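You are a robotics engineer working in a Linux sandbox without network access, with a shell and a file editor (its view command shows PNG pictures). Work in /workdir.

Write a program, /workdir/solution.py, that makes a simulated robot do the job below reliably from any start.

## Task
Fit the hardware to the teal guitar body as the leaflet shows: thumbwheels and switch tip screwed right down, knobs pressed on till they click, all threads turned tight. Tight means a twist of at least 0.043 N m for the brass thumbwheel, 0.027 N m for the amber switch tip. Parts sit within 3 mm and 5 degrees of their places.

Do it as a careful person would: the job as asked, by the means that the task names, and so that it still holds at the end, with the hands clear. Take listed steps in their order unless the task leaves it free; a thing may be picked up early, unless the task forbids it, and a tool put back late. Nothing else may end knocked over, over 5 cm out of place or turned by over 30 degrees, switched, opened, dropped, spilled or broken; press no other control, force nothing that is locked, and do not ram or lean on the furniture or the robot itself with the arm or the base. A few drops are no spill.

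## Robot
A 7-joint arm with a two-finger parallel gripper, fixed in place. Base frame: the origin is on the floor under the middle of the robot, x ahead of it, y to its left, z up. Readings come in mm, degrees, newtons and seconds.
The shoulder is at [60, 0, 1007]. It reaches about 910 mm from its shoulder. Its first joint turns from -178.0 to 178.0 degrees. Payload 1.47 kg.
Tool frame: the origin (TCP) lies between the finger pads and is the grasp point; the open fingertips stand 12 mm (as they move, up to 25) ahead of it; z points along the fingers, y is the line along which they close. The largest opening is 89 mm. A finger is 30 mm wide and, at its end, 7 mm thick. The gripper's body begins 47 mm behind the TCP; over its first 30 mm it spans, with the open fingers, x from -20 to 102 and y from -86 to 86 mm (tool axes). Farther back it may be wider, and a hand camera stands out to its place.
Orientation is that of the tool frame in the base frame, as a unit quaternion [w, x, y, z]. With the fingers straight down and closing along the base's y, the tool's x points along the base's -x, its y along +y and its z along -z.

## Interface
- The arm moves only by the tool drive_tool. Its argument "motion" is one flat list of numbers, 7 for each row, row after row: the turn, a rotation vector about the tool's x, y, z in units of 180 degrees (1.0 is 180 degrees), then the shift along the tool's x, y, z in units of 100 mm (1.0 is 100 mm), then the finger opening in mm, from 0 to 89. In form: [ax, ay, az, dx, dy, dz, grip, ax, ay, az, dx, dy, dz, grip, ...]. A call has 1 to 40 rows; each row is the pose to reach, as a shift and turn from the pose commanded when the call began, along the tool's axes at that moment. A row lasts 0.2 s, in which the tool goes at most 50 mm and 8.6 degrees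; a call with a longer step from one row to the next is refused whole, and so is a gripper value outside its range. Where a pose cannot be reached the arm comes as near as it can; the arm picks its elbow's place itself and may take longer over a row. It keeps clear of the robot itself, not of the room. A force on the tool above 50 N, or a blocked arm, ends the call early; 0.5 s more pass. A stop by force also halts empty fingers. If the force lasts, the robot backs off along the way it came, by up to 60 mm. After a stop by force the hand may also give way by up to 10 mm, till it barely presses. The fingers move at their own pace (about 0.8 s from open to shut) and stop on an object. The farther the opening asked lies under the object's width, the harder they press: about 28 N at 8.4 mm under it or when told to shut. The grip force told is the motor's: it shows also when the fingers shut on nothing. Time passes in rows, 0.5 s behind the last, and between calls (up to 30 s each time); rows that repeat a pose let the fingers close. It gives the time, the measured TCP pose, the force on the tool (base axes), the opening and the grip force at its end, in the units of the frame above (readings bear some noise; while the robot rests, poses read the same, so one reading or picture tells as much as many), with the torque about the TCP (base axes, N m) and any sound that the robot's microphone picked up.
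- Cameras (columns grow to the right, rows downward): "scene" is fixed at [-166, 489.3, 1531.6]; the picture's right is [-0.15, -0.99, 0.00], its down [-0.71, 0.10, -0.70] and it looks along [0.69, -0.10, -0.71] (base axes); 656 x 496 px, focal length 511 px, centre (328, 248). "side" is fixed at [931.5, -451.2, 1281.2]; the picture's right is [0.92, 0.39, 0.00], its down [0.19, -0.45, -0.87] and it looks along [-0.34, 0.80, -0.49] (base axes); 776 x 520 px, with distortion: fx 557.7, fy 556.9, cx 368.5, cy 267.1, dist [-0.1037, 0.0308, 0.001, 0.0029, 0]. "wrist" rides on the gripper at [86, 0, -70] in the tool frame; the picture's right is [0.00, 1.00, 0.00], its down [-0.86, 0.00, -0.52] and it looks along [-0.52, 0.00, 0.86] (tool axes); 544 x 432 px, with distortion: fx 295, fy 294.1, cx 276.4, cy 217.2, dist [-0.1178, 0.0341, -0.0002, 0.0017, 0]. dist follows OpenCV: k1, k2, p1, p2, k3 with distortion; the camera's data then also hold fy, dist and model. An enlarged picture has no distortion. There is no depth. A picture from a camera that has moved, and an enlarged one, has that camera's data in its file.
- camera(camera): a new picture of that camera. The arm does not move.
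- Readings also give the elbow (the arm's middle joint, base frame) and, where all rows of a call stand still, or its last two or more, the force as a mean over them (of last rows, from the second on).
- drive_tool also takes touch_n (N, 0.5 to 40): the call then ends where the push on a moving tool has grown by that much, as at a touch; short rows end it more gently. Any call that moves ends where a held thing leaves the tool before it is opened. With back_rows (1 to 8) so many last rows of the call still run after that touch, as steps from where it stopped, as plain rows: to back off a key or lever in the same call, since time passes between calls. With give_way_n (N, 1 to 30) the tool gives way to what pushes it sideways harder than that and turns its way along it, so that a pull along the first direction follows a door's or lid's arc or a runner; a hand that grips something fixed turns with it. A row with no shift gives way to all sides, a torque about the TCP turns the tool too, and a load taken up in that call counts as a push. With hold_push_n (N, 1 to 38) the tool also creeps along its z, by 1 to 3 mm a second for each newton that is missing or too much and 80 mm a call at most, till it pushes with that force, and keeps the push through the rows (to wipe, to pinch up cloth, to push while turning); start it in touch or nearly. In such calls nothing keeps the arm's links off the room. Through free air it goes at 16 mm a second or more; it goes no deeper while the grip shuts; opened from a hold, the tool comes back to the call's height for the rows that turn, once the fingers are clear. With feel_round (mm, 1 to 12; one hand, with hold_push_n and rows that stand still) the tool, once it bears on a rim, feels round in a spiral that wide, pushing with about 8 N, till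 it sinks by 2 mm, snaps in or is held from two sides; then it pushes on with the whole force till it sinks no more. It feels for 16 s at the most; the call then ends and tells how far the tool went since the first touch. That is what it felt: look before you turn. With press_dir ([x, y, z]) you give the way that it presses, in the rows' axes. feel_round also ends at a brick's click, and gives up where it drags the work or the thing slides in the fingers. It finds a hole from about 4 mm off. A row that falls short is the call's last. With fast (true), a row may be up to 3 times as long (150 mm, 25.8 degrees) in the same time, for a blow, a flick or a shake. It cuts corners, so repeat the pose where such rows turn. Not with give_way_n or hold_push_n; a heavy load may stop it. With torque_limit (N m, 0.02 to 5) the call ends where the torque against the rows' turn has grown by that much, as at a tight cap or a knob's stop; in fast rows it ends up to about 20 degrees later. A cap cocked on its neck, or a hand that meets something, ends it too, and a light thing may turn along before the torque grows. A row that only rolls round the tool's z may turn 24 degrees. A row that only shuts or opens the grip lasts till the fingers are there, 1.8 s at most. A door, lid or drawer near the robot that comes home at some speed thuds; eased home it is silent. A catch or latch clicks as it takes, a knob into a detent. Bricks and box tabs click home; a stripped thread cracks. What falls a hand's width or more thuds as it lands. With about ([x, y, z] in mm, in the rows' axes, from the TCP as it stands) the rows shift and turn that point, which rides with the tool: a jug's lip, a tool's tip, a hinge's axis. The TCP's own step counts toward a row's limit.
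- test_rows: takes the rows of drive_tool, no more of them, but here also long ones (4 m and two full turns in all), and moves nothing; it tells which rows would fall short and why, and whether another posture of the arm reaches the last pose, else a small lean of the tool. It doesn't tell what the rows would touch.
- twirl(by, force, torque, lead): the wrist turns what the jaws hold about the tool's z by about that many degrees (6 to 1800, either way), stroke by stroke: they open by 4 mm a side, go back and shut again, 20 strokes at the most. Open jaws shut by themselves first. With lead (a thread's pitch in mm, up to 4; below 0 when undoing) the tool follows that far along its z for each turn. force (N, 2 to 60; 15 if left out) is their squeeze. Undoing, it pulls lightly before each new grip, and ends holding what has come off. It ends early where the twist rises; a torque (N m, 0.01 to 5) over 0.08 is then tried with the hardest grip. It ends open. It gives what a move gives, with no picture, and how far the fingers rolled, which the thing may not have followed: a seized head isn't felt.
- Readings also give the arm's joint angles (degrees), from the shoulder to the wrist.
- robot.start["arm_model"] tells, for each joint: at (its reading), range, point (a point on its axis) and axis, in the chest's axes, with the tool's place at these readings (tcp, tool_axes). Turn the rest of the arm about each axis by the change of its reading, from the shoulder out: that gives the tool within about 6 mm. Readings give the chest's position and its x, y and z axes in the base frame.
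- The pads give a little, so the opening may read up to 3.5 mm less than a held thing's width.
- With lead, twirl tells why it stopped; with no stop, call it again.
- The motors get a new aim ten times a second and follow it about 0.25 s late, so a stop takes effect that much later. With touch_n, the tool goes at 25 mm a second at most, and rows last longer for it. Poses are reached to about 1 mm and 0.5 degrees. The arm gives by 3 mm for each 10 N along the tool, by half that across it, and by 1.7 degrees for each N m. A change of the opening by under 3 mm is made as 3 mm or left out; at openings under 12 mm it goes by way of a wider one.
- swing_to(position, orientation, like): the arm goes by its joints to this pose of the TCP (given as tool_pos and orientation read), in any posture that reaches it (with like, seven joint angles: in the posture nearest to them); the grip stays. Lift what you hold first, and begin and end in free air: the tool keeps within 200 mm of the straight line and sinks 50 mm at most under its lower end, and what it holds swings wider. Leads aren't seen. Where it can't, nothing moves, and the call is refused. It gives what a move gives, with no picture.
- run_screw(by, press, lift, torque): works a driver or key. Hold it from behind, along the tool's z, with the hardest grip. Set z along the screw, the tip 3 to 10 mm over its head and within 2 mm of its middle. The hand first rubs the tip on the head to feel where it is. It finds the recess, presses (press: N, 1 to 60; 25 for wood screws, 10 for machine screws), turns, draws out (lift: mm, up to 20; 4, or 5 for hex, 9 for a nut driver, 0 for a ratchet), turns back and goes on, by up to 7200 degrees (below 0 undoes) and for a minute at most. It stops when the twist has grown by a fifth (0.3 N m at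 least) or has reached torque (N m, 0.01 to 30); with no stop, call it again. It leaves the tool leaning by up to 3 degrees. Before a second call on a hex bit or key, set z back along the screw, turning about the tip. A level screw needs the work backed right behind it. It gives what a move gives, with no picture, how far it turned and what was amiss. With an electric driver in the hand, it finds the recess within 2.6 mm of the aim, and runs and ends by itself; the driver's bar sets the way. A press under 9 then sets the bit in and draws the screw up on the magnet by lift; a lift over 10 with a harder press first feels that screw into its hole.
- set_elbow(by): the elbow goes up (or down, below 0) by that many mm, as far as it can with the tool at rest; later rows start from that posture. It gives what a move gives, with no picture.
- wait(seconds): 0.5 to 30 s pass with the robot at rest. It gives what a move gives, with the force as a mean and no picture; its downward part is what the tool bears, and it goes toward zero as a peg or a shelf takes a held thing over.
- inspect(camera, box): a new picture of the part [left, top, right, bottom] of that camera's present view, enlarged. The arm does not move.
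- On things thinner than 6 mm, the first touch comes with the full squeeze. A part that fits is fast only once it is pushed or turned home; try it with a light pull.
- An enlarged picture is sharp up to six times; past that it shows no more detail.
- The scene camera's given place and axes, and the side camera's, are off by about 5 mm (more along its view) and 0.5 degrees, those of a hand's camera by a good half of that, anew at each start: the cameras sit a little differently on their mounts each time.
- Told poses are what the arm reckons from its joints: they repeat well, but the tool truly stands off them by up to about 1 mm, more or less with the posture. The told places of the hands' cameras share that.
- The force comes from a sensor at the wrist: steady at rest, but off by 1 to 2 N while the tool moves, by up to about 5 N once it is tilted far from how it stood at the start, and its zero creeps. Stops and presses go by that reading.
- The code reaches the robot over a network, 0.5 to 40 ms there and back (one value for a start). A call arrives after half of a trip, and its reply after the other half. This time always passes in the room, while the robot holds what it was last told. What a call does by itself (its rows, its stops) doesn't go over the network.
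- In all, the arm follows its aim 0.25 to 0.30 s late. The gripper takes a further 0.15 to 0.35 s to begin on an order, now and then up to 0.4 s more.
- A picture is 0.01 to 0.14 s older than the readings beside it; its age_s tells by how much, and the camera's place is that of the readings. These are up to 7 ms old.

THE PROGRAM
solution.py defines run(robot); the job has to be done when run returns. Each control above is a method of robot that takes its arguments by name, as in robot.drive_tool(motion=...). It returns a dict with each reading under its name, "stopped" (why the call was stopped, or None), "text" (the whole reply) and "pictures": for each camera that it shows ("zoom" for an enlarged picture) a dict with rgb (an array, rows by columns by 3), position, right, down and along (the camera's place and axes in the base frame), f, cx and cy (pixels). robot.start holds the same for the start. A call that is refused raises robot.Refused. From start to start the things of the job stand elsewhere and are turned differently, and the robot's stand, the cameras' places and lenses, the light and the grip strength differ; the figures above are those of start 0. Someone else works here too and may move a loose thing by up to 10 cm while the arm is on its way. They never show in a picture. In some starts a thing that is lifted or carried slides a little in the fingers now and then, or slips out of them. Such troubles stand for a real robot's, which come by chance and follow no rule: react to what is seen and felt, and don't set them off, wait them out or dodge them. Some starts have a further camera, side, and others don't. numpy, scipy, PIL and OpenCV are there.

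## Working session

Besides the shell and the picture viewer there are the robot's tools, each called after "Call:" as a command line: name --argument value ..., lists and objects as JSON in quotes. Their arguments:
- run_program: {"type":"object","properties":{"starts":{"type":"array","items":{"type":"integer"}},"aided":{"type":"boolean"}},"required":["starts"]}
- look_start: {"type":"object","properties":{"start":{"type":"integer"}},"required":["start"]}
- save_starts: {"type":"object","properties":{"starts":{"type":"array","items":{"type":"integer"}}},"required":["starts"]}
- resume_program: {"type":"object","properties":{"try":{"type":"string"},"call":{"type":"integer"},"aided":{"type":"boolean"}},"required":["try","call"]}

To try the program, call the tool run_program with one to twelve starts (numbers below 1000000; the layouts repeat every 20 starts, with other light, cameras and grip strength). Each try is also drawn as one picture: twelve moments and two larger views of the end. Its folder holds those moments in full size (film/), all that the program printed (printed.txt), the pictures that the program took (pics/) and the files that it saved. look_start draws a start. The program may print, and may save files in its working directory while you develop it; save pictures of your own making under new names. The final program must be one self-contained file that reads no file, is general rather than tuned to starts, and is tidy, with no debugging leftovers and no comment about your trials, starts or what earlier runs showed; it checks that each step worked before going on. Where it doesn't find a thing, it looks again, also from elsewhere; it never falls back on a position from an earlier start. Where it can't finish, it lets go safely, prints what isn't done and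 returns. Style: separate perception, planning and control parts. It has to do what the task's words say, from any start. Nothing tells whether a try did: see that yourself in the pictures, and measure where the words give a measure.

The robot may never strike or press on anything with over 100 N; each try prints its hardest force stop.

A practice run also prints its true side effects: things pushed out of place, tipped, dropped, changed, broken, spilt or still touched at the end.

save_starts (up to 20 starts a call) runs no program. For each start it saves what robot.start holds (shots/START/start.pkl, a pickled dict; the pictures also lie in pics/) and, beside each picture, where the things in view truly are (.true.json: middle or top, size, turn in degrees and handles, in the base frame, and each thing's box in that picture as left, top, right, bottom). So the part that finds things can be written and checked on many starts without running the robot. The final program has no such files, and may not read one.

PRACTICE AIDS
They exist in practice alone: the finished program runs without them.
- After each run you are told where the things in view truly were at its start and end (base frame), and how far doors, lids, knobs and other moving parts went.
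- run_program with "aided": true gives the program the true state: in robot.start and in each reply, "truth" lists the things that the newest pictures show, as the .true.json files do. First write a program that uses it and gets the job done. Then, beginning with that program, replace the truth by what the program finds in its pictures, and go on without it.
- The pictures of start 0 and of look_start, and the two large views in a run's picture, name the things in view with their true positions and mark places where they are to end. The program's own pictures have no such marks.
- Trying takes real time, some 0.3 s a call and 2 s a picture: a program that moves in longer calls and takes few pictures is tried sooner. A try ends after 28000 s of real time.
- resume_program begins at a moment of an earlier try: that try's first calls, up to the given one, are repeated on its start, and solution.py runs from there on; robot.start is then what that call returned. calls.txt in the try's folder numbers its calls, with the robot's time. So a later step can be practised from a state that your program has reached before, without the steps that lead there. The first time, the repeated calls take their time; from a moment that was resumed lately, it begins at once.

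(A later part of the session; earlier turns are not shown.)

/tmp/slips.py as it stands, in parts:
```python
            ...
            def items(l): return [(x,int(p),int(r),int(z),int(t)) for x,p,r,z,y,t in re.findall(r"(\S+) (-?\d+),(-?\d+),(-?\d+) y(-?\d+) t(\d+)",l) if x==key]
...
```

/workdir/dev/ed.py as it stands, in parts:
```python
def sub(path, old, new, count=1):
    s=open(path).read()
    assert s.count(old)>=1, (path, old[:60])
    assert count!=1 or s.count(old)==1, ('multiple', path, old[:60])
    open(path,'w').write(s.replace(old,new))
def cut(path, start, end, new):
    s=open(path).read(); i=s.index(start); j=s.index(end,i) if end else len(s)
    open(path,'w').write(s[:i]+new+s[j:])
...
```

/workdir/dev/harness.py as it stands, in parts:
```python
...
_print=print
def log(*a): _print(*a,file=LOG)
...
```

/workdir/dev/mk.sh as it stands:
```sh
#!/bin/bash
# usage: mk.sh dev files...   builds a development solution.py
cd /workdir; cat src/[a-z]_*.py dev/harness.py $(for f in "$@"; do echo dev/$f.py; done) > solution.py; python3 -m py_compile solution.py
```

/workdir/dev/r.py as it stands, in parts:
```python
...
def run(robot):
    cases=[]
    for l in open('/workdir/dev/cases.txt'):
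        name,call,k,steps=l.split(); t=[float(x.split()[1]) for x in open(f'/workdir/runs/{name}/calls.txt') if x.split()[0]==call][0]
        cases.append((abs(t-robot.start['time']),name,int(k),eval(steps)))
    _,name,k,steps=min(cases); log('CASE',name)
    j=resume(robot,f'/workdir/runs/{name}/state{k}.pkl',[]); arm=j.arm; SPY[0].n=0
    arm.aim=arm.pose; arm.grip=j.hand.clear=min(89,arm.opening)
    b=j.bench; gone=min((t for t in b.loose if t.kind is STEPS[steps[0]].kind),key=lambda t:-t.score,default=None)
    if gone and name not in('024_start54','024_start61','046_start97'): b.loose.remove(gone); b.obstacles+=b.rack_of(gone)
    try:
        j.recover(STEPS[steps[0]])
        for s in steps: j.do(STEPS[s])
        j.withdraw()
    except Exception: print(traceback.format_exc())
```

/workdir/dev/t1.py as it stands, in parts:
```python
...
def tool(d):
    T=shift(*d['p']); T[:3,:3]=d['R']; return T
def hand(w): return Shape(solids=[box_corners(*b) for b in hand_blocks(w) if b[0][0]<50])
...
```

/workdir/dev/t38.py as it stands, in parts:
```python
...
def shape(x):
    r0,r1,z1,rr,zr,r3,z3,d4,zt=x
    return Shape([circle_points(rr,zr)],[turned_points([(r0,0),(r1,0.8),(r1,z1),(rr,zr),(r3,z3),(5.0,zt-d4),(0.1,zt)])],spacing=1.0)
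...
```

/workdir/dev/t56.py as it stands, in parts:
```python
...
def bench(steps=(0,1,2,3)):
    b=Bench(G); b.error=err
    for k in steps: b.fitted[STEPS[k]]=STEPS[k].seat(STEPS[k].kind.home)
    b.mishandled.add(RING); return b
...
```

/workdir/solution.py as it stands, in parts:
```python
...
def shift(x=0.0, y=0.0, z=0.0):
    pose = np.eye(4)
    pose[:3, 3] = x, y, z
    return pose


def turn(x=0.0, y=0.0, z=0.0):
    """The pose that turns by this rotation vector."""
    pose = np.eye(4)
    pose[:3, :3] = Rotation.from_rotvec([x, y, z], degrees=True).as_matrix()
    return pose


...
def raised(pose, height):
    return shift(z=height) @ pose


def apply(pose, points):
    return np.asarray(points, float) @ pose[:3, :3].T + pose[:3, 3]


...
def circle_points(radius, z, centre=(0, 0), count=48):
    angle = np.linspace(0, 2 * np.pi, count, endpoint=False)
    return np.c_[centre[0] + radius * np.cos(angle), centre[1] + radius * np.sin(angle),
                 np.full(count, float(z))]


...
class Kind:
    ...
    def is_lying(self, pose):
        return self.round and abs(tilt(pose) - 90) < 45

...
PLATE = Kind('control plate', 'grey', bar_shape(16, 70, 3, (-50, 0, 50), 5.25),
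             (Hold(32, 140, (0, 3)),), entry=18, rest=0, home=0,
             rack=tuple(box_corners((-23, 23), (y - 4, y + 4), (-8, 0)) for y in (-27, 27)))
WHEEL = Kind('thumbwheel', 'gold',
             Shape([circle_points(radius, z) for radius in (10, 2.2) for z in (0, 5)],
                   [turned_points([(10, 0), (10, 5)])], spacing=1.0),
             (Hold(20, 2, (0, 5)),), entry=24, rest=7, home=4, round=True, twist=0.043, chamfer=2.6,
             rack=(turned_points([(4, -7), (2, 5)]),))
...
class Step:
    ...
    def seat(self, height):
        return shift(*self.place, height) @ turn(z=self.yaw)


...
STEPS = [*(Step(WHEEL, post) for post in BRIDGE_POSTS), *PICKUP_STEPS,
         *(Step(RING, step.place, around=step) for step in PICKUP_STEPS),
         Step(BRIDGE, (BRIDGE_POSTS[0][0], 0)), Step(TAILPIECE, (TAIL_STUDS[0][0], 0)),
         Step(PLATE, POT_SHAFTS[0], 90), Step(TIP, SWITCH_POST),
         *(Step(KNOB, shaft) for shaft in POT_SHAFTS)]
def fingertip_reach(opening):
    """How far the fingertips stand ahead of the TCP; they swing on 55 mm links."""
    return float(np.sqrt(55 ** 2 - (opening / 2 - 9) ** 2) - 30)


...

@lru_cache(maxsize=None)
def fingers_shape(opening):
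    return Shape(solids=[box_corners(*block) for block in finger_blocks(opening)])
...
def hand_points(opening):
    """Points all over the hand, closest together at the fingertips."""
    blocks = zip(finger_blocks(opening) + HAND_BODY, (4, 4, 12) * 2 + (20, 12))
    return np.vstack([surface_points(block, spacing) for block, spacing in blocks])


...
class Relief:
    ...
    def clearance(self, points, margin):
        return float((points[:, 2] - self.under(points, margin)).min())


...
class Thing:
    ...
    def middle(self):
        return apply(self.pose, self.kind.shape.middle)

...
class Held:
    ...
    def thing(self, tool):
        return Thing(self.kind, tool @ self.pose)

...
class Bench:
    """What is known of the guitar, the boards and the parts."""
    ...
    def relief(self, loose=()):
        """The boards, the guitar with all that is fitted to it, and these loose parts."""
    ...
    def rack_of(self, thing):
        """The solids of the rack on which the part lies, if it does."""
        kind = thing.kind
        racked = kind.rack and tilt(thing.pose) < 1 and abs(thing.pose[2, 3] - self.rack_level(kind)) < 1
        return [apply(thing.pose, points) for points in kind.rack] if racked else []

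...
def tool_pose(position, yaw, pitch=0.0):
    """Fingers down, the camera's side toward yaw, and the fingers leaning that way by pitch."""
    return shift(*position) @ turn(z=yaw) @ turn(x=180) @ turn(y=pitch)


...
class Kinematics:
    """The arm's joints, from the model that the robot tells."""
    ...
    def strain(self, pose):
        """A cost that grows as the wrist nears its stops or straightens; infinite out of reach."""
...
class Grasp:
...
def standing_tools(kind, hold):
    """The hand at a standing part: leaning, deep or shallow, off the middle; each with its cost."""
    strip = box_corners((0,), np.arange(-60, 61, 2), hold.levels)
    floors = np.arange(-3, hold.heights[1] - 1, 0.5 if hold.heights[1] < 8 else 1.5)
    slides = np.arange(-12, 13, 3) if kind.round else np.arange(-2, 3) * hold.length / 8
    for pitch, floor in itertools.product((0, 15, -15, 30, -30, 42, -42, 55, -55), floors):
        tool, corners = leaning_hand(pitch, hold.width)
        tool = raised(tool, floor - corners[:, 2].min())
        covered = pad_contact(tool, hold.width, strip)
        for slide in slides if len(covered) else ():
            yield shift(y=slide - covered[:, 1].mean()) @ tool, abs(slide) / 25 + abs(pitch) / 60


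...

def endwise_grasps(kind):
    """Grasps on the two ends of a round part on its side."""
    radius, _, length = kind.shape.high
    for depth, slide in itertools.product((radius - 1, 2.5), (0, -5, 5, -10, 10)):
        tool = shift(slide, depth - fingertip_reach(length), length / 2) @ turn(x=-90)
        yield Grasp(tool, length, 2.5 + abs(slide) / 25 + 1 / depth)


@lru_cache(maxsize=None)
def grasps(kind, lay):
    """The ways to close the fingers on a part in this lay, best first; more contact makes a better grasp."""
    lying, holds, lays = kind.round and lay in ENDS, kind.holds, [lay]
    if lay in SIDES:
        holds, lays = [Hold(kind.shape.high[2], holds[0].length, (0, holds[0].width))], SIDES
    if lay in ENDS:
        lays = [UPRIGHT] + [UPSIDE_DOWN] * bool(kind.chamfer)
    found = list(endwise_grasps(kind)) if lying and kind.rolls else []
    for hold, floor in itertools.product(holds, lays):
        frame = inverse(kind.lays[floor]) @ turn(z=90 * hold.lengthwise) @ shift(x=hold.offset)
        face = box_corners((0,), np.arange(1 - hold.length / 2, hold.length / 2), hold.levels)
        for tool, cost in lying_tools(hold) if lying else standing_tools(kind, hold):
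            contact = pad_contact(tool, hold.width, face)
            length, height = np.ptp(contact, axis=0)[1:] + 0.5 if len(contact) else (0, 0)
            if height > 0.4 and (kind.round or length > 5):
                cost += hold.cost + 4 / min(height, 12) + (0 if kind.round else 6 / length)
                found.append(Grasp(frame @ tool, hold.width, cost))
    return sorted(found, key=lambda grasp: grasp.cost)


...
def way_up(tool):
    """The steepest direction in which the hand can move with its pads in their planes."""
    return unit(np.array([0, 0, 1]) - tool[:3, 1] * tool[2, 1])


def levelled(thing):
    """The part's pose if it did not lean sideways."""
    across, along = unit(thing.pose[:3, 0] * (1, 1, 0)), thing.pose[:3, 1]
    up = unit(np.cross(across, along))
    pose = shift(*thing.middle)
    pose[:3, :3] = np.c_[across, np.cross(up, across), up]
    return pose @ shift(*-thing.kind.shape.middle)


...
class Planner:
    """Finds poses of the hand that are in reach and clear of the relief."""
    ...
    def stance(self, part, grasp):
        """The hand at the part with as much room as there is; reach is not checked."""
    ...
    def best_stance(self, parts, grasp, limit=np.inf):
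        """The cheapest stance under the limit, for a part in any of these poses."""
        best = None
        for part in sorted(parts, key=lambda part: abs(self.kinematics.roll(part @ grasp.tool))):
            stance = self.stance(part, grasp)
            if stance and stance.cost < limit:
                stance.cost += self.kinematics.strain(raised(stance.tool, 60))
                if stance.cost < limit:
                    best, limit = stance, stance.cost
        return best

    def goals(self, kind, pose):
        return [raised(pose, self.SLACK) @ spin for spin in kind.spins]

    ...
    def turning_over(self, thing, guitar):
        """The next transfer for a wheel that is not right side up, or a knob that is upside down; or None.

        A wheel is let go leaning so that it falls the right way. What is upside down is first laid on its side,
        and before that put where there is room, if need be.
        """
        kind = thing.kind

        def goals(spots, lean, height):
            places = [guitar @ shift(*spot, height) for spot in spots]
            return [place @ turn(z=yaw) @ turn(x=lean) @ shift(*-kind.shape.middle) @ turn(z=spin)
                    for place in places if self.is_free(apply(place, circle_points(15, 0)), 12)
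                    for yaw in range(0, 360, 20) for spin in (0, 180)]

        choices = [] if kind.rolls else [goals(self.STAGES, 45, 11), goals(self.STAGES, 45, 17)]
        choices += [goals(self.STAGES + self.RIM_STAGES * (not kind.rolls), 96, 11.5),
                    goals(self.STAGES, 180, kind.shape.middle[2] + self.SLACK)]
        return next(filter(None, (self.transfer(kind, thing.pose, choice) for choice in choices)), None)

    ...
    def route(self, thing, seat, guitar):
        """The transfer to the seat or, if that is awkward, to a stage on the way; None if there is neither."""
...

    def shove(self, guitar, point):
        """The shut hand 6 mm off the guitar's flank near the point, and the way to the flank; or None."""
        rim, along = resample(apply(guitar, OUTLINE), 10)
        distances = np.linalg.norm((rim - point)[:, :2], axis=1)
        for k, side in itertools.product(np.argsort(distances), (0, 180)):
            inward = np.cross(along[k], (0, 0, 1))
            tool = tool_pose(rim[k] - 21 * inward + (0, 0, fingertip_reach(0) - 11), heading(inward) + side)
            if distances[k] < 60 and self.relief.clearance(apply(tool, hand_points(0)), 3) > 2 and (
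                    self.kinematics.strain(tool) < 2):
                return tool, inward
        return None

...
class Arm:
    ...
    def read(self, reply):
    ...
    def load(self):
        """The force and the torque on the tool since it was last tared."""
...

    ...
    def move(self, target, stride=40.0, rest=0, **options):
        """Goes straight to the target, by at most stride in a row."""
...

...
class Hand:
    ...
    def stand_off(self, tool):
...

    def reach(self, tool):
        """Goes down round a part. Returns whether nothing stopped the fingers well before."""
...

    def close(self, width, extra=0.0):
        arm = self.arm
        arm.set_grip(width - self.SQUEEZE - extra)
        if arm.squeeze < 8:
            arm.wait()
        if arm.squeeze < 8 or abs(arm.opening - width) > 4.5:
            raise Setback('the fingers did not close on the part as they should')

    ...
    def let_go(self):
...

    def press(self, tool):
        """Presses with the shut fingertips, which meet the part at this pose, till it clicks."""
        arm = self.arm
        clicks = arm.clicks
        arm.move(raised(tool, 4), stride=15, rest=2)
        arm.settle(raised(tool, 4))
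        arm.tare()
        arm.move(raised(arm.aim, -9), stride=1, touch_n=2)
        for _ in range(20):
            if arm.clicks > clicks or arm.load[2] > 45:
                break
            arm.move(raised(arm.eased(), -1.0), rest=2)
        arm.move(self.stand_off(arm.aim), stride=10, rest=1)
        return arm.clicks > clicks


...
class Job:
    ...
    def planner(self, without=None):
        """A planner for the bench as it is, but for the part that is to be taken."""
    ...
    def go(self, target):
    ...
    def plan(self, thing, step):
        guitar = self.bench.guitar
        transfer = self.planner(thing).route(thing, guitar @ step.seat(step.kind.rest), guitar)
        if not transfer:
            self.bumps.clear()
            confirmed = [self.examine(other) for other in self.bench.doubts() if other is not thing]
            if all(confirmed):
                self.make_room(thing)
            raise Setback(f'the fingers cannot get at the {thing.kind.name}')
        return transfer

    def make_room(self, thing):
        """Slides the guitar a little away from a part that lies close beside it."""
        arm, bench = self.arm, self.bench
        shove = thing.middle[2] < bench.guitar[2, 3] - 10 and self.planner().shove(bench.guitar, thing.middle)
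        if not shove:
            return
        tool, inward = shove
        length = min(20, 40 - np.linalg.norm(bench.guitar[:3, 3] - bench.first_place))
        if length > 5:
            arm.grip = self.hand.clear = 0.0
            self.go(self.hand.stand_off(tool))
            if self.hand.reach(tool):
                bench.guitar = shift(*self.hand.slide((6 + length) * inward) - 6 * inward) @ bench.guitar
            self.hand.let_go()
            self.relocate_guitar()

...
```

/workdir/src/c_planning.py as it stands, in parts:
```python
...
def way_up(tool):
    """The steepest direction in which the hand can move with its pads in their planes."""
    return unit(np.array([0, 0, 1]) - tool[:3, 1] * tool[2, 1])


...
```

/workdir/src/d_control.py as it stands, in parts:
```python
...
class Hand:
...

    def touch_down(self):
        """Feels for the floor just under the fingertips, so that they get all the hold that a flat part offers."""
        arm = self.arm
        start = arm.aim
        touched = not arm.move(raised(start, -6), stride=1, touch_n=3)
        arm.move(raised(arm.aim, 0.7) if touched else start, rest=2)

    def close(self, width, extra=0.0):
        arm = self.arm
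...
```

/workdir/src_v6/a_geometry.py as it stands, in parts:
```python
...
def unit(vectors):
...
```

```bash
cd /workdir; sed -n 330,827p src/b_perception.py
```

```text
            middle = apply(pose, shape.middle)
            found.append(shift(*on_level(self.view.eye, self.grid[row, column], middle[2]) - middle) @ pose)
        return found


def find_guitar(view, level):
    """The best fit of the guitar's outline and cavities to an overview."""
    poses = [shift(z=level) @ turn(z=yaw) for yaw in range(0, 360, 2)]
    fits = [fit_shape(GUITAR_TOP, pose, [view], (8, 8, 15, 0.1, 0.1, 3), reaches=(8, 5, 3, 2))
            for pose in EdgeMap(view, level, 4.0).scan(GUITAR_TOP, poses, 3, 20)]
    best = max(fits, key=lambda fit: fit.score, default=None)
    return best and Fit(upright(best.pose), best.score, best.seen)


def find_board(views, level):
    """The pose of the board that the views show, or None."""
    poses = [shift(z=level) @ turn(z=yaw) for yaw in range(0, 180, 2)]
    guesses = [guess for view in views
               for guess in EdgeMap(view, level + BOARD_HEIGHT, 3.0).scan(BOARD, poses, 2, 20)]
    fits = [fit_shape(BOARD, guess, views, (5, 5, 1, 0.1, 0.1, 2), reaches=(5, 3, 2, 1))
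            for guess in guesses]
    best = max((refit_each(BOARD, fit, views) for fit in fits), key=lambda fit: fit.score, default=None)
    log('board', best and best.score) #dev
    if not best or best.score < 0.5:
        return None
    return upright(best.pose, level)


def has_colour(colour, rgb):
    """Glare turns gold white, so all that is not black passes for gold."""
    grey = rgb.min(-1) + 7 > 0.47 * rgb.max(-1)
    black = grey & (rgb.max(-1) < 165)
    return {'grey': grey, 'black': black, 'gold': ~black,
            'amber': rgb[..., 2] < 0.36 * rgb[..., 0], 'brass': rgb[..., 2] < 0.42 * rgb[..., 1]}[colour]


def shows_colour(kind, pose, views):
    """Whether the part has its colour in the view where it glares least."""
    points = apply(pose, kind.shape.core)
    shown = [(view, points[view.shows(points)]) for view in views]
    rank = 20 if kind.colour == 'amber' else 50     # glare washes amber out, but for its darker side
    colours = [np.percentile(view.sample(view.project(seen)[None])[0], rank, axis=0)
               for view, seen in shown if len(seen) > len(points) / 3]
    if kind.colour == 'grey':
        return any(has_colour('grey', rgb) for rgb in colours)
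    return bool(colours) and has_colour(kind.colour, min(colours, key=np.sum))


def footprint(shape, pose):
    """The outline of the shape from above."""
    points = np.vstack([solid.points for solid in shape.solids] or [shape.points])
    return cv2.convexHull(np.float32(apply(pose, points)[:, :2]))[:, 0]


@dataclass(eq=False)
class Thing:
    kind: Kind
    pose: np.ndarray
    score: float = 1.0

    @property
    def middle(self):
        return apply(self.pose, self.kind.shape.middle)

    @property
    def merit(self):
        """A small round outline lies on edges by chance more easily."""
        return self.score - 0.2 * self.kind.round

    def overlaps(self, other):
        outlines = [footprint(thing.kind.shape, thing.pose) for thing in (self, other)]
        return cv2.intersectConvexConvex(*outlines)[0] > 0.3 * min(map(cv2.contourArea, outlines))

    def coincides(self, other):
        return self.kind.shape.middle[2] == other.kind.shape.middle[2] and (
            np.linalg.norm((self.middle - other.middle)[:2]) < 5)

    def rivals(self, other):
        """Whether only one of the two can be real. Two clear sightings may lie on one another."""
        clear = self.kind is not other.kind and min(self.score, other.score) > 0.75
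        return self.coincides(other) or self.overlaps(other) and not clear


@dataclass
class Held:
    """A part in the hand."""
    kind: Kind
    pose: np.ndarray        # in the tool frame
    width: float
    origin: 'Stance'        # how it was taken

    def thing(self, tool):
        return Thing(self.kind, tool @ self.pose)

    @property
    def points(self):
        return apply(self.pose, self.kind.shape.shell)


def resting_poses(kind, level):
    """The ways in which a part can lie on a level surface."""
    size = kind.shape.high - kind.shape.low
    if not kind.round:
        yaws = np.linspace(0, 180, int(size[1] / 2.3), endpoint=False)
        return [shift(z=level) @ turn(z=yaw) for yaw in yaws]
    lying = [shift(z=level + size[0] / 2) @ turn(z=yaw) @ turn(x=90) for yaw in range(0, 360, 24)]
    return [shift(z=level)] + (lying if kind.rolls else [])


def leaning_poses(kind, heights):
    """Ways in which a part may have landed on something, with its middle at these heights, in groups."""
    if kind.round:
        groups = [[turn(z=yaw) @ turn(x=lean) for lean in leans for yaw in range(0, 360, 24 if lean else 360)]
                  for leans in ((0, 22, 45), (68, 90, 110))]
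    else:
        leans = [((0, 0), (17, 0), (-17, 0), (0, 22), (0, -22)), ((35, 0), (-35, 0), (0, 45), (0, -45))]
        leans += [((0, 68), (0, -68), (0, 90), (0, -90))] * kind.tumbles
        leans += [((0, 180),)] * (kind.tumbles and not kind.reversible)
        groups = [[pose @ turn(*lean) for pose in resting_poses(kind, 0) for lean in group] for group in leans]
    return [[shift(z=height) @ pose @ shift(*-kind.shape.middle) for pose in group for height in heights]
            for group in groups]


def supporting_plane(points, relief, spot):
    """The plane (normal and offset) in which the points rest on the relief, weighed down at the spot."""
    support = np.c_[points[:, :2], relief.under(points)]
    planes = np.array([[0, 0, 1, -support[:, 2].max()]])
    if np.ptp(support[:, 2]) > 0:
        hull = ConvexHull(np.vstack([support, support.mean(0) - (0, 0, 200)]), qhull_options='QJ').equations
        planes = np.vstack([planes, hull[hull[:, 2] > 0.5]])
    return planes[((planes[:, :2] @ spot[:2] + planes[:, 3]) / planes[:, 2]).argmax()]


def settled_poses(kind, guess, relief, eye):
    """The poses in which the part could rest on the relief, and look as at the guess from the eye."""
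    shape, seen = kind.shape, apply(guess, kind.shape.middle)
    stance = kind.lays[kind.lay(guess)]
    centre, ray, poses = apply(stance, shape.middle), seen - eye, []
    across, underside = guess[:3, :3] @ stance[0, :3], shape.underside(stance)
    for lean in ((0, 0, 0), (6, 0, 0), (-6, 0, 0), (0, 6, 0), (0, -6, 0)):
        frame = shift(*seen) @ turn(z=heading(across)) @ shift(*-centre)
        for _ in range(3):
            spot = apply(frame, centre * (1, 1, 0) + lean)
            points = spot[None] if kind.round else apply(frame, underside)
            plane = supporting_plane(points, relief, spot)
            normal = plane[:3]
            side = unit(np.cross(normal, across))
            frame = shift(*eye + ray * (centre[2] - plane[3] - normal @ eye) / (normal @ ray))
            frame[:3, :3] = np.c_[np.cross(side, normal), side, normal]
            frame = frame @ shift(*-centre)
        if all(abs(pose_step(inverse(pose) @ frame @ stance)).max() > 2.5 for pose in poses):
            poses.append(frame @ stance)
    return poses


def level_pose(kind, guess, level, eye):
    """The pose upright on this level that looks as the guess does from the eye."""
    middle = on_level(eye, apply(guess, kind.shape.middle), level + kind.shape.middle[2])
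    return shift(*middle[:2], level) @ turn(z=heading(guess[:3, 0]))


def likely_poses(kind, guess, relief, eye):
    """The ways in which a part that was sighted at the guess could rest there."""
    shape = kind.shape
    if kind.round:
        stances = resting_poses(kind, 0) + [guess] * (kind.lay(guess) != UPRIGHT)
        guesses = [shift(*apply(guess, shape.middle) - apply(pose, shape.middle)) @ pose for pose in stances]
    else:
        middle = apply(guess, shape.middle)
        guesses = [guess @ shift(y=slide) for slide in (0, -10, 10)]
        guesses += [shift(*middle) @ turn(z=yaw) @ shift(*-middle) @ guess for yaw in (-8, 8)]
    return [pose for guess in guesses for pose in settled_poses(kind, guess, relief, eye)]


def fit_part(kind, starts, views, close):
    """The best fit of a part from any of these poses."""
    best = Fit(starts[0], 0.0, 0.0)
    for start in starts:
        lay, spin = kind.lays[kind.lay(start)], 0.01 if kind.round else 4
        doubt = ((4, 4, 0.3, 1.5, spin, 12) if kind.is_lying(start) else
                 (4, 4, 0.2, 0.05, 0.05, spin) if tilt(start @ inverse(lay)) < 1 else (4, 4, 1.5, 3, 3, spin))
        doubt = np.reshape(doubt, (2, 3)) @ abs(lay[:3, :3])
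        fit = fit_shape(kind.shape, start, views, doubt.ravel(), 6.0, (2.0, 1.3, 0.8, 0.5))
        if close and len(views) > 1:
            fit = refit_each(kind.shape, fit, views)
        if fit.score > best.score + 0.02:
            best = fit
        if best.score > 0.9 and not kind.is_lying(start):
            break
    return best


def fit_freely(kind, guess, views, close):
    """The fit of a part that may lean in any way."""
    doubt = (4, 4, 4, 12, 12, 0.01 if kind.round else 5)
    fit = fit_shape(kind.shape, guess, views, doubt, 6.0, (4, 3, 2, 1.3, 0.8, 0.5))
    return refit_each(kind.shape, fit, views) if close and len(views) > 1 else fit


def true_side(kind, pose, guess, view):
    """The pose or its flipped twin, as the chamfer tells; where that can't show, the one nearer to the guess."""
    facing = unit(view.eye - pose[:3, 3]) @ pose[:3, 2]
    face = kind.shape.high[2] * (facing > 0)
    rings = [apply(pose, circle_points(kind.chamfer + out, face)) for out in (0, 0.9)]
    seen = view.shows(rings[0]) & view.shows(rings[1])
    if abs(facing) < 0.4 or seen.mean() < 0.5 or view.focal < 4 * np.linalg.norm(view.eye - pose[:3, 3]):
        wrong = pose[:3, 2] @ guess[:3, 2] < 0
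    else:
        inner, outer = view.sample(view.project(np.array(rings)[:, seen]))
        contrast = np.linalg.norm(inner - outer, axis=1) / (np.linalg.norm(outer, axis=1) + 30)
        log('chamfer', np.median(contrast), facing) #dev
        wrong = (np.median(contrast) > 0.08) == (facing > 0)
    return kind.rolled(pose, 180) @ turn(z=180) if wrong else pose


def evidence(thing, view):
    """How much speaks for a sighting: the edges found less those missed, and the brass of a bridge's saddles."""
    shape, eye = thing.kind.shape, apply(inverse(thing.pose), view.eye)
    edges = (thing.score - 0.5) * len(shape.contour(eye)[0])
    if thing.kind is not BRIDGE or shape.solids[-1].hides(SADDLES, eye, 0).any():
        return edges
    brass = has_colour('brass', view.sample(view.project(apply(thing.pose, SADDLES))[None]))
    return edges + 120 * (brass.mean() - 0.5)


def fit_held(held, tool, view):
    """Where a part is in the hand. It is taken to have slid only if the picture clearly says so."""
    shape, guess = held.kind.shape, tool @ held.pose
    closing, gauged = abs(held.pose[1, :3]), abs(held.origin.part[2, :3])
    firm = fit_shape(shape, guess, [view], (*1.5 - 1.1 * gauged, *0.3 + 1.2 * closing), search=2)
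    pads = shift(z=fingertip_reach(held.width) - 5)
    slides = [np.eye(4)]
    if firm.score < 0.7:
        slides += [turn(y=swing) for swing in (-12, 12, -25, 25)] + [shift(x=-10), shift(x=10), shift(z=7)]
    slid = max((fit_shape(shape, tool @ pads @ slide @ inverse(pads) @ held.pose, [view],
                          (*5 - 4 * closing, *0.5 + 10 * closing), 8, (3, 2, 1.5, 1, 0.6, 0.4))
                for slide in slides), key=lambda fit: fit.score)
    log('held', pose_step(inverse(guess) @ firm.pose), firm.score, pose_step(inverse(guess) @ slid.pose), slid.score) #dev
    return slid if slid.score > firm.score + 0.06 else firm


SCAN_HEIGHT = 12.0


class Bench:
    """What is known of the guitar, the boards and the parts."""
    SURE = 0.66

    def __init__(self, guitar):
        self.guitar = guitar
        self.first_place = guitar[:3, 3]
        self.leaflet, self.leaflet_foot = apply(guitar, LEAFLET_ZONE), apply(guitar, LEAFLET_FOOT)
        self.boards = []
        self.obstacles = []         # racks, and what the fingers have run into
        self.loose = []
        self.fitted = {}            # for each step, its part's pose in the guitar's frame
        self.refuted = []           # sightings that a closer look did not bear out
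        self.mishandled = set()     # the kinds of which a part may have been dropped or knocked over

    @property
    def table(self):
        return self.guitar[2, 3] - BODY_HEIGHT

    def relief(self, loose=()):
        """The boards, the guitar with all that is fitted to it, and these loose parts."""
        relief = Relief(self.table)
        relief.add([apply(board, BOARD.points) for board in self.boards] + [self.leaflet])
        relief.paint(apply(self.guitar, OUTLINE), self.guitar[2, 3])
        relief.paint(apply(self.guitar, NECK_POCKET), self.guitar[2, 3] + NECK_POCKET[0, 2])
        for cavity in CAVITIES:
            relief.paint(apply(self.guitar, rectangle_points(19, 35, 0, cavity)),
                         self.guitar[2, 3] + BLACK_PICKUP.home)
        posts = [apply(self.guitar, solid.points) for solid in GUITAR.solids if solid.centre[2] > 0]
        parts = [apply(thing.pose, solid.points) for thing in self.mounted() + list(loose)
                 for solid in thing.kind.shape.solids]
        relief.add(posts + parts + self.obstacles)
        return relief

    def mounted(self, without=None):
        return [Thing(step.kind, self.guitar @ pose) for step, pose in self.fitted.items()
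                if step is not without]

    def rack_level(self, kind):
        return self.table + BOARD_HEIGHT + kind.rack_height

    def rack_of(self, thing):
        """The solids of the rack on which the part lies, if it does."""
        kind = thing.kind
        racked = kind.rack and tilt(thing.pose) < 1 and abs(thing.pose[2, 3] - self.rack_level(kind)) < 1
        return [apply(thing.pose, points) for points in kind.rack] if racked else []

    def best(self, step):
        """The most promising loose part for a step, or None. One on the guitar may be in the way."""
        def promise(thing):
            x, y, z = apply(inverse(self.guitar), thing.middle)
            return thing.score + (z > 0) * max(0.4, 1 - np.hypot(x - step.place[0], y - step.place[1]) / 200)
        return max((thing for thing in self.loose if thing.kind is step.kind), key=promise, default=None)

    def wanted(self, kind):
        """How many parts of a kind are still to be put on."""
        return sum(step.kind is kind and step not in self.fitted for step in STEPS)

    def lacks(self, kind):
        return sum(thing.kind is kind for thing in self.loose if thing.score > self.SURE) < self.wanted(kind)

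    def doubts(self):
        return [thing for thing in self.loose if thing.score <= self.SURE]

    def confirm(self, thing):
        """Trusts a close sighting, and forgets the weaker ones of its kind that are then too many."""
        others = [other for other in self.loose if other.kind is thing.kind and other is not thing]
        surplus = sorted(others, key=lambda other: -other.score)[max(0, self.wanted(thing.kind) - 1):]
        self.loose = [other for other in self.loose if other not in surplus or other.score > thing.score]

    def levels(self, kind, guess):
        """The heights at which a part near the guess could stand upright."""
        middle = apply(guess, kind.shape.middle)
        places = [apply(self.guitar, (*step.place, 0)) for step in STEPS if step.kind is kind]
        if min(np.hypot(*(place - middle)[:2]) for place in places) < 15:
            return [self.guitar[2, 3] + kind.rest]
        if middle[2] > self.guitar[2, 3] - 5:
            return []
        racked = [self.rack_level(kind)] if kind.rack else []
        return racked if kind.round else racked + [self.table + BOARD_HEIGHT]

    def measure(self, kind, guess, views, relief, close=True):
        """The part near the guess, or None if its edges or its colour are not there."""
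        eye = views[-1].eye
        levels = self.levels(kind, guess) if kind.round or kind.lay(guess) == UPRIGHT else ()
        starts = [level_pose(kind, guess, level, eye) for level in levels]
        fit = fit_part(kind, starts + likely_poses(kind, guess, relief, eye), views, close)
        if close and fit.score < 0.85:
            free = fit_freely(kind, guess, views, close)
            fit = free if free.score > max(fit.score + 0.1, 0.6) else fit
        if close and kind.chamfer:
            fit.pose = true_side(kind, fit.pose, guess, views[-1])
        return self.sighting(kind, fit, views)

    def measure_again(self, thing, views):
        """A sighted part from close by, or None. One that may have tumbled is tried each way up."""
        kind, guesses, relief = thing.kind, [thing.pose], self.relief()
        if kind in self.mishandled and kind.lay(thing.pose) not in ENDS:
            guesses += [kind.rolled(thing.pose, angle) for angle in kind.rollovers]
        things = [self.measure(kind, guess, views, relief) for guess in guesses
                  if not (kind.reversible and kind.lay(guess) == UPSIDE_DOWN)]
        if kind.is_lying(thing.pose) and len(views) > 1 and not (things[0] and things[0].score > 0.75):
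            things.append(self.measure(kind, thing.pose, views[-1:], relief))   # it may have rolled on
        log('   lays', [t and (kind.lay(t.pose), round(t.score, 2), round(evidence(t, views[-1]))) for t in things]) #dev
        return max(filter(None, things), key=lambda thing: evidence(thing, views[-1]), default=None)

    def sighting(self, kind, fit, views):
        """The part that the fit shows; None if it is too faint, has another colour or is a fitted one."""
        thing = Thing(kind, fit.pose, fit.score - 0.3 * max(0.0, 0.9 - fit.seen))
        plain = kind.tumbles and kind.lay(fit.pose) != UPRIGHT     # a bare outline fits by chance more easily
        if thing.score <= (0.55 if plain else kind.least_score) or thing.middle[2] < self.table - 4:
            return None
        if any(thing.coincides(other) and thing.middle[2] < other.middle[2] + 5 for other in self.mounted()):
            return None
        return thing if shows_colour(kind, fit.pose, views) else None

    def blockers(self, without=None):
        return [(thing.kind.shape, thing.pose) for thing in self.mounted(without)]

    def assembly(self, without=None):
        """The guitar with what is fitted to it."""
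        return Assembly([(GUITAR, np.eye(4))] + [(step.kind.shape, pose) for step, pose in self.fitted.items()
                                                 if step is not without])

    def track_guitar(self, view, without=None):
        """Corrects the guitar's pose from a close view. Returns whether it was about where it had been."""
        fit = fit_shape(self.assembly(without), self.guitar, [view], (2, 2, 0.1, 0.01, 0.01, 0.3), search=5)
        near = np.linalg.norm((fit.pose - self.guitar)[:3, 3]) < 3
        log('track', pose_step(inverse(self.guitar) @ fit.pose), fit.score) #dev
        show('track', [view], (self.assembly(without), fit.pose)) #dev
        if fit.score > 0.5:
            self.guitar = fit.pose
        return fit.score > 0.5 and near

    def measure_seat(self, step, view):
        """Where the step's part comes to rest, from the very edges that it goes onto."""
        base = step.around
        shape, guess = (base.kind.shape, self.guitar @ self.fitted[base]) if base else (GUITAR, self.guitar)
        view = view.behind(self.blockers(base) + [(GUITAR, self.guitar)] * bool(base))
        fit = fit_shape(shape, guess, [view], (1, 1, 0.1, 0.01, 0.01, 0.7 if base else 0.15))
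        log('seat', pose_step(inverse(guess) @ fit.pose), fit.score) #dev
        pose = fit.pose if fit.score > 0.4 else guess
        return raised(pose, step.kind.rest - base.kind.home) if base else pose @ step.seat(step.kind.rest)

    def measure_mounted(self, step, height, view):
        """The step's part in its place at about this height, or just over it; or None."""
        kind = step.kind
        view = view.behind(self.blockers(step) + [(GUITAR, self.guitar)])
        doubt = (0.3, 0.3, 4, 0.3, 0.3, 0.01) if kind.round else (0.7, 0.7, 4, 2, 2, 0.7)
        fit = fit_shape(kind.shape, self.guitar @ step.seat(height), [view], doubt, search=6)
        log('check', pose_step(inverse(self.guitar @ step.seat(height)) @ fit.pose), fit.score) #dev
        show('check', [view], (kind.shape, fit.pose)) #dev
        good = fit.score > 0.57 and shows_colour(kind, fit.pose, [view])
        return Thing(kind, fit.pose, fit.score) if good else None

    def sits(self, step, thing, height):
        """Whether the part is at the step's place, level, and no higher than about this."""
        pose = inverse(self.guitar @ step.seat(height)) @ thing.pose
        square = tilt(pose) < 20 if step.kind.round else max(tilt(pose), abs(wrap(heading(pose[:3, 0]), 180))) < 5
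        return np.hypot(*pose[:2, 3]) < 3.5 and pose[2, 3] < 2.2 and square

    def snug(self, step, thing):
        """The pose in the guitar's frame in which the seated part ends."""
        seat, play = step.seat(step.kind.home), 0.0 if step.kind.round else 1.0
        pose = inverse(self.guitar @ seat) @ thing.pose
        x, y, yaw = np.clip([*pose[:2, 3], wrap(heading(pose[:3, 0]), 180)], -play, play)
        return seat @ shift(x, y) @ turn(z=yaw)

    def add(self, thing):
        """Keeps the better one where two sightings are rivals."""
        rivals = [other for other in self.loose if other.rivals(thing)]
        if all(thing.merit > other.merit for other in rivals):
            self.loose = [other for other in self.loose if other not in rivals] + [thing]

    def update(self, views, keep=None):
        """Forgets the parts that have left their places in the views, and adds new ones.

        keep is a part that was measured from close by; no other sighting displaces it.
        """
        self.loose = [thing for thing in self.loose if not self.is_gone(thing, views)]
        self.loose += [keep] if keep else []
        relief = self.relief()
        for view, on_guitar in itertools.product(views, (False, True)):
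            kinds = list(filter(self.lacks, KINDS))
            level = self.guitar[2, 3] if on_guitar else self.table + BOARD_HEIGHT / 2
            edges = EdgeMap(view, level + SCAN_HEIGHT, 1.5) if kinds else None
            for kind in filter(self.lacks, kinds):
                for guess in self.guesses(kind, edges, on_guitar):
                    if self.is_news(Thing(kind, guess), views):
                        thing = self.measure(kind, guess, views, relief, close=False)
                        if thing and not self.is_refuted(thing) and not (keep and keep.rivals(thing)):
                            self.add(thing)

    def seek(self, kind, view):
        """Searches the view for a part of this kind that may lean on anything.

        The edges of what is known are left out; then they count too, for the part may lie on top of it.
        """
        view = view.behind(self.blockers())
        relief, unexplained = self.relief(self.known()), self.unexplained(view)
        for heights, wanted, least in (((6, 18), unexplained, 0), ((-34, -22), unexplained, 0),
                                       ((14, 24), None, self.SURE)):
            levels = self.guitar[2, 3] + np.array(heights)
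            edges = EdgeMap(view, levels.mean(), 1.0, wanted)
            region = self.region(kind, edges, heights[0] > 0)
            groups = leaning_poses(kind, levels) if region.any() and self.lacks(kind) else ()
            for guess in (guess for poses in groups for guess in edges.scan(kind.shape, poses, 8, 8, 2, region)):
                thing = self.measure(kind, guess, [view], relief)
                log('   seek', Thing(kind, guess), thing) #dev
                if thing and thing.score > least and not self.is_refuted(thing):
                    self.add(thing)

    def unexplained(self, view):
        """A picture that is zero where the view shows the edges of what is known."""
        rims = [apply(raised(self.guitar, z), OUTLINE) for z in (0, -BODY_HEIGHT)]
        rims += [apply(board, BOARD.points) for board in self.boards]
        shapes = [(GUITAR, self.guitar)] + [(thing.kind.shape, thing.pose) for thing in self.known()]
        solids = [apply(pose, solid.points) for shape, pose in shapes + view.blockers for solid in shape.solids]
        return view.rest(rims, solids + self.obstacles + [self.leaflet_foot])

    def is_gone(self, thing, views):
        fit = fit_shape(thing.kind.shape, thing.pose, views, (2, 2, 1, 1, 1, 2), search=4)
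        return fit.seen > 0.8 and (fit.score < thing.kind.least_score - 0.1
                                   or not shows_colour(thing.kind, fit.pose, views))

    def known(self):
        return self.mounted() + [thing for thing in self.loose if thing.score > self.SURE]

    def is_news(self, sighting, views):
        return not any(map(sighting.overlaps, self.known())) and (
            sighting.kind is RING or shows_colour(sighting.kind, sighting.pose, views))

    def is_refuted(self, thing):
        return any(other.kind is thing.kind and other.overlaps(thing) and thing.score < other.score + 0.1
                   for other in self.refuted)

    def region(self, kind, edges, on_guitar):
        """The cells of the map, on the guitar or beside it, at which a part's middle could be."""
        region = edges.view.holds(edges.view.project(edges.grid))
        region &= edges.covered([apply(self.guitar, TABLE_ZONE)])
        region &= edges.covered([apply(self.guitar, OUTLINE)]) == on_guitar
        return region if kind.colour == 'grey' else region & has_colour(kind.colour, edges.colours)

    def guesses(self, kind, edges, on_guitar):
        """Poses at which the map may show a part of this kind that lies level and free."""
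        region = self.region(kind, edges, on_guitar)
        region &= ~edges.covered([footprint(thing.kind.shape, thing.pose) for thing in self.known()])
        if not region.any():
            return []
        poses = resting_poses(kind, edges.level - SCAN_HEIGHT)
        if kind.rack and not on_guitar:
            poses += resting_poses(kind, self.rack_level(kind))
        tiles = 3 if kind.round or kind.shape.high[2] > 20 else 1
        return edges.scan(kind.shape, poses, 4, max(12, kind.shape.high[1] / 2), tiles, region)
```

```bash
cd /workdir; cat dev/ed.py; cat > /tmp/e1.py <<'EOF'
import sys; sys.path.insert(0,'/workdir/dev')
from ed import *
sub(C,'''    return unit(np.array([0, 0, 1]) - tool[:3, 1] * tool[2, 1])
''','''    return unit(np.array([0, 0, 1]) - tool[:3, 1] * tool[2, 1])
''')
EOF
grep -n "way_up\|stand_off\|STAND_OFF" src/*.py; grep -n "index" src/*.py
```

```text
def sub(path, old, new, count=1):
    s=open(path).read()
    assert s.count(old)>=1, (path, old[:60])
    assert count!=1 or s.count(old)==1, ('multiple', path, old[:60])
    open(path,'w').write(s.replace(old,new))
def cut(path, start, end, new):
    s=open(path).read(); i=s.index(start); j=s.index(end,i) if end else len(s)
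    open(path,'w').write(s[:i]+new+s[j:])
A,B,C,D,E=[f'/workdir/src/{n}.py' for n in ('a_geometry','b_perception','c_planning','d_control','e_job')]
src/c_planning.py:215:def way_up(tool):
src/c_planning.py:274:        way = [shift(*way_up(tool) * height) @ tool for height in ((0, 12, 24) if slope > 0.1 else (0,))]
src/d_control.py:135:    STAND_OFF = 50.0
src/d_control.py:141:    def stand_off(self, tool):
src/d_control.py:142:        return shift(*way_up(tool) * self.STAND_OFF) @ tool
src/d_control.py:180:            arm.move(shift(*way_up(start) * height) @ start, stride=4, rest=2)
src/d_control.py:190:        arm.move(self.stand_off(arm.aim), stride=15, rest=1)
src/d_control.py:304:        arm.move(self.stand_off(arm.aim), stride=10, rest=1)
src/e_job.py:200:            self.go(self.hand.stand_off(tool))
src/e_job.py:208:        self.go(self.hand.stand_off(stance.tool))
src/b_perception.py:245:        row, column = np.unravel_index(merit.argmax(), merit.shape)
src/e_job.py:224:        bench.loose[bench.loose.index(seen)] = thing
```

```bash
cd /workdir; cat > /tmp/e1.py <<'EOF'
import sys; sys.path.insert(0,'/workdir/dev')
from ed import *
cut(C,'def way_up(tool):','def levelled','''def backed_off(tool, distance=50.0):
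    """The hand's pose after it has risen as steeply as it can with its pads in their planes."""
    return shift(*distance * unit(np.array([0, 0, 1]) - tool[:3, 1] * tool[2, 1])) @ tool


''')
sub(C,"[shift(*way_up(tool) * height) @ tool for height in ((0, 12, 24) if slope > 0.1 else (0,))]","[backed_off(tool, height) for height in ((0, 12, 24) if slope > 0.1 else (0,))]")
sub(C,"self.kinematics.strain(raised(stance.tool, 60))","self.kinematics.strain(backed_off(stance.tool, 60))")
sub(D,"    STAND_OFF = 50.0\n","")
sub(D,'''    def stand_off(self, tool):
        return shift(*way_up(tool) * self.STAND_OFF) @ tool

''','')
sub(D,"shift(*way_up(start) * height) @ start","backed_off(start, height)")
sub(D,"self.stand_off(arm.aim)","backed_off(arm.aim)",2)
sub(E,"self.hand.stand_off(","backed_off(",2)
# touch down without backing off
cut(D,'    def touch_down(self):','    def close(','''    def touch_down(self):
        """Sets the fingertips on what lies just under them, if anything does."""
        arm = self.arm
        start = arm.aim
        touched = not arm.move(raised(start, -6), stride=1, touch_n=3)
        arm.move(arm.aim if touched else start, rest=2)

''')
sub(D,'''    def press(self, tool):''','''    def drag(self, way):
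        """Draws the part that lies under the shut fingertips this way. Returns how far they went."""
        arm = self.arm
        self.touch_down()
        arm.move(raised(arm.aim, -1.2), rest=1)
        start = arm.pose
        arm.move(shift(*way) @ arm.aim, stride=3, rest=2, touch_n=8)
        return (arm.pose - start)[:3, 3]

    def press(self, tool):''')
# grasps
sub(C,"np.arange(-2, 3) * hold.length / 8","np.r_[-2:3, -3.3, 3.3] * hold.length / 8")
cut(C,'def endwise_grasps','@lru_cache(maxsize=None)\ndef grasps','''def endwise_grasps(kind):
    """Grasps on the two ends of a round part on its side; the fingertips pass its axis by the depth."""
    radius, _, length = kind.shape.high
    depths = (radius - 1, 2.5) if kind.rolls else (2.5, -1, -3.5)
    for depth, slide in itertools.product(depths, (0, -5, 5, -10, 10)):
        tool = shift(slide, depth - fingertip_reach(length), length / 2) @ turn(x=-90)
        yield Grasp(tool, length, 2.3 + abs(slide) / 25 + 5 / (radius + depth))


''')
sub(C,"if lying and kind.rolls else []","if lying else []")
sub(C,"[goals(self.STAGES, 45, 11), goals(self.STAGES, 45, 17)]","[goals(self.STAGES, *lean) for lean in ((45, 11), (45, 17), (55, 12))]")
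sub(C,'''    def shove(self, guitar, point):''','''    def ways_out(self, thing):
        """The ways along which a part could slide to where it has more room, best first."""
        outline, under = apply(thing.pose, thing.kind.shape.points), self.relief.under
        floor = outline[:, 2].min()

        def is_open(way):
            blocked = [np.sum(under(outline + shifted) > outline[:, 2] + 1.5) for shifted in (0, way)]
            return blocked[1] <= blocked[0] and under(thing.middle[None] + 1.5 * way)[0] > floor - 3

        def crowding(way):
            return np.mean([under(outline + way, margin) > floor + 3 for margin in (8, 16)])

        ways = [way for direction in circle_points(1, 0, count=24)
                for way in itertools.takewhile(is_open, np.outer(np.arange(2, 32, 2), direction))]
        return sorted((way for way in ways if crowding(way) < crowding(0) - 0.04), key=crowding)

    def drag(self, thing):
        """The shut hand just over a flat part, and the way to draw it out of a tight spot; or None."""
        kind, solid = thing.kind, thing.kind.shape.solids[-1]
        if kind.shape.high[2] > 10 or kind.is_lying(thing.pose):
            return None
        top = apply(thing.pose, solid.points)[:, 2].max() + fingertip_reach(0)
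        spot, bearing = (*apply(thing.pose, solid.centre)[:2], top), self.kinematics.bearing(thing.middle)
        tools = [tool_pose(spot, bearing + yaw) @ shift(x, y) for x, y, yaw in itertools.product(
            (0, -8, 8), (0, -5, 5), sorted(range(-90, 91, 10), key=abs))]
        for way, tool in itertools.product(self.ways_out(thing)[:20], tools):
            swept = np.vstack([apply(tool, hand_points(0)) + share * way for share in (0, 0.5, 1)])
            if self.relief.clearance(swept, 1) > 1.5 and self.kinematics.strain(tool) < 2:
                return raised(tool, 2.5), way
        return None

    def shove(self, guitar, point):''')
sub(E,'''            if all(confirmed):
                self.make_room(thing)
''','''            if all(confirmed) and not self.drag_clear(thing):
                self.make_room(thing)
''')
sub(E,'''    def make_room(self, thing):''','''    def drag_clear(self, thing):
        """Draws a flat part out of a tight spot with the fingertips. Returns whether there was a way."""
        drag = not self.bench.rack_of(thing) and self.planner(thing).drag(thing)
        log('drag', drag and (drag[0][:3, 3], drag[1])) #dev
        if drag:
            tool, way = drag
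            self.arm.grip = self.hand.clear = 0.0
            self.go(backed_off(tool))
            if self.hand.reach(tool):
                thing.pose = shift(*self.hand.drag(way)[:2]) @ thing.pose
            self.hand.let_go()
        return bool(drag)

    def make_room(self, thing):''')
EOF
python3 /tmp/e1.py && dev/mk.sh && cat > dev/t60.py <<'EOF'
import sys,os,pickle,time; os.chdir('/tmp'); sys.path.insert(0,'/workdir')
exec(open('/workdir/solution.py').read())
st=pickle.load(open('/workdir/shots/0/start.pkl','rb')); kin=Kinematics(st)
class J: pass
j=J(); j.kinematics=kin; JOB[0]=j
def case(state,kind,pose,step):
    d=pickle.load(open(state,'rb')); b=j.bench=Bench(d['G']); b.boards=d['boards']; b.fitted={STEPS[k]:p for k,p in d['fitted'].items()}
    th=Thing(kind,b.guitar@pose); pl=Planner(kin,b.relief()); t=time.time()
    r=pl.route(th,b.guitar@STEPS[step].seat(kind.rest),b.guitar); t1=time.time()
    dr=None if r else pl.drag(th); s=''
    if dr:
        th2=Thing(kind,shift(*dr[1])@th.pose); s=f'DRAG -> {th2} then {pl.route(th2,b.guitar@STEPS[step].seat(kind.rest),b.guitar)}'
    _print(th,r,f'{t1-t:.1f}s',s,f'{time.time()-t1:.1f}s')
S='/workdir/runs/053_start85/state0.pkl'
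for x,y in((0,0),(9,0),(0,15),(0,25),(9,25),(-9,-25),(85+9,-25),(85,20),(135,16),(135,0)):
    z=-16 if x>125 else -12
    case(S,WHEEL,shift(x,y,z),0)
case(S,WHEEL,shift(9,25,-7)@turn(x=180),0)
case(S,WHEEL,shift(0,0,-7)@turn(x=180),0)
case(S,WHEEL,shift(2.4,-30,-2)@turn(x=90),0)
case(S,WHEEL,shift(14,-10,-2)@turn(y=90),0)
case(S,WHEEL,shift(0,0,-2)@turn(z=40)@turn(y=90),0)
case(S,WHEEL,shift(-213,-5,-32)@turn(z=30)@turn(y=90),0)
case(S,WHEEL,shift(-211,-5,-42),0)
S='/workdir/runs/053_start70/state8.pkl'
for x,y,a in((-92.6,-76.7,0),(-80,-76,0),(-70,-78,3),(-80,-128,0),(-60,70,0)):
    case(S,PLATE,shift(x,y,0)@turn(z=90+a),8)
case(S,PLATE,shift(-218,0,-42),8)
EOF
python3 dev/t60.py
```

```text
thumb(0.0,0.0,-9.5 t0 s1.00) w20 f1.5 c2.0 o32/32 p-0/-0 r76/-7 at [452.49 231.59 796.06] 0.5s  0.0s
thumb(9.0,0.0,-9.5 t0 s1.00) w20 f1.5 c2.3 o32/32 p-0/-0 r76/-7 at [452.49 231.59 796.06] 0.5s  0.0s
thumb(0.0,15.0,-9.5 t0 s1.00) w20 f3.0 c10.8 o25/32 p30/30 r76/-37 at [463.13 242.17 801.71] 10.9s  0.0s
thumb(0.0,25.0,-9.5 t0 s1.00) None 10.5s DRAG -> thumb(0.0,9.0,-9.5 t0 s1.00) then w20 f1.5 c2.8 o25/32 p-0/-0 r76/-7 at [458.91 237.9  796.06] 0.8s
thumb(9.0,25.0,-9.5 t0 s1.00) None 10.2s DRAG -> thumb(1.3,-4.0,-9.5 t0 s1.00) then w20 f1.5 c2.3 o28/32 p-0/-0 r75/-7 at [450.59 227.84 796.06] 0.8s
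thumb(-9.0,-25.0,-9.5 t0 s1.00) None 10.8s DRAG -> thumb(-1.3,4.0,-9.5 t0 s1.00) then w20 f1.5 c2.3 o28/32 p-0/-0 r76/-7 at [454.4  235.34 796.06] 0.7s
thumb(94.0,-25.0,-9.5 t0 s1.00) None 10.6s DRAG -> thumb(86.2,4.0,-9.5 t0 s1.00) then w20 f1.5 c2.2 o28/32 p-0/-0 r66/-7 at [516.05 173.29 796.06] 0.7s
thumb(85.0,20.0,-9.5 t0 s1.00) None 10.2s DRAG -> thumb(85.0,8.0,-9.5 t0 s1.00) then w20 f1.5 c2.7 o25/32 p-0/-0 r66/-7 at [518.12 176.93 796.06] 0.7s
thumb(135.0,16.0,-13.5 t0 s1.00) None 9.9s DRAG -> thumb(152.0,-0.9,-13.5 t0 s1.00) then w20 f1.5 c2.6 o25/32 p-0/-0 r-1/-7 at [559.03 123.14 792.06] 0.8s
thumb(135.0,0.0,-13.5 t0 s1.00) w20 f1.5 c3.0 o25/32 p-0/-0 r60/-7 at [551.91 131.61 792.06] 0.5s  0.0s
thumb(9.0,25.0,-9.5 t180 s1.00) None 2.4s DRAG -> thumb(1.3,-4.0,-9.5 t180 s1.00) then STAGED w20 f4.0 c2.4 o28/32 p-0/-0 r75/2 at [450.59 227.84 795.56] 3.6s
thumb(0.0,0.0,-9.5 t180 s1.00) STAGED w20 f4.0 c2.1 o32/32 p-0/-0 r76/2 at [452.49 231.59 795.56] 3.2s  0.0s
thumb(2.4,-32.5,-2.0 t90 s1.00) STAGED w5 f2.5 c5.6 o17/17 p0/-0 r-106/-35 at [431.14 206.97 807.69] 2.1s  0.0s
thumb(16.5,-10.0,-2.0 t90 s1.00) STAGED w20 f-24.5 c4.6 o25/32 p28/-17 r-106/7 at [455.62 214.26 804.18] 1.3s  0.0s
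thumb(1.9,1.6,-2.0 t90 s1.00) STAGED w20 f-22.6 c4.3 o25/32 p-35/10 r35/2 at [456.52 231.23 804.15] 0.8s  0.0s
thumb(-210.8,-3.8,-32.0 t90 s1.00) None 2.7s  0.0s
thumb(-211.0,-5.0,-39.5 t0 s1.00) w20 f1.0 c3.0 o25/32 p0/-0 r-77/-7 at [295.94 381.94 765.57] 0.5s  0.0s
plate(-92.6,-76.7,1.5 t0 s1.00) w32 f0.5 c7.2 o37/44 p0/0 r-70/-70 at [220.12 353.98 806.4 ] 0.4s  0.0s
plate(-80.0,-76.0,1.5 t0 s1.00) None 0.3s DRAG -> plate(-110.0,-75.9,1.5 t0 s1.00) then w32 f0.5 c6.4 o44/44 p0/0 r-67/-70 at [208.33 366.8  806.4 ] 0.5s
plate(-70.0,-78.0,1.5 t0 s1.00) w32 f1.0 c8.6 o37/44 p0/0 r-93/-89 at [319.21 257.89 806.9 ] 0.3s  0.0s
plate(-80.0,-128.0,1.5 t0 s1.00) None 0.3s DRAG -> plate(-104.3,-141.9,1.5 t0 s1.00) then w32 f0.5 c4.1 o44/44 p0/0 r-73/-79 at [206.8  275.24 806.4 ] 0.5s
plate(-60.0,70.0,1.5 t0 s1.00) None 0.3s DRAG -> plate(-45.8,84.1,1.5 t0 s1.00) then w32 f0.5 c4.5 o40/44 p0/0 r-87/-79 at [407.62 394.32 806.38] 0.5s
plate(-218.0,-0.0,-40.5 t0 s1.00) None 0.3s DRAG -> plate(-218.1,-30.0,-40.5 t0 s1.00) then None 0.5s
```

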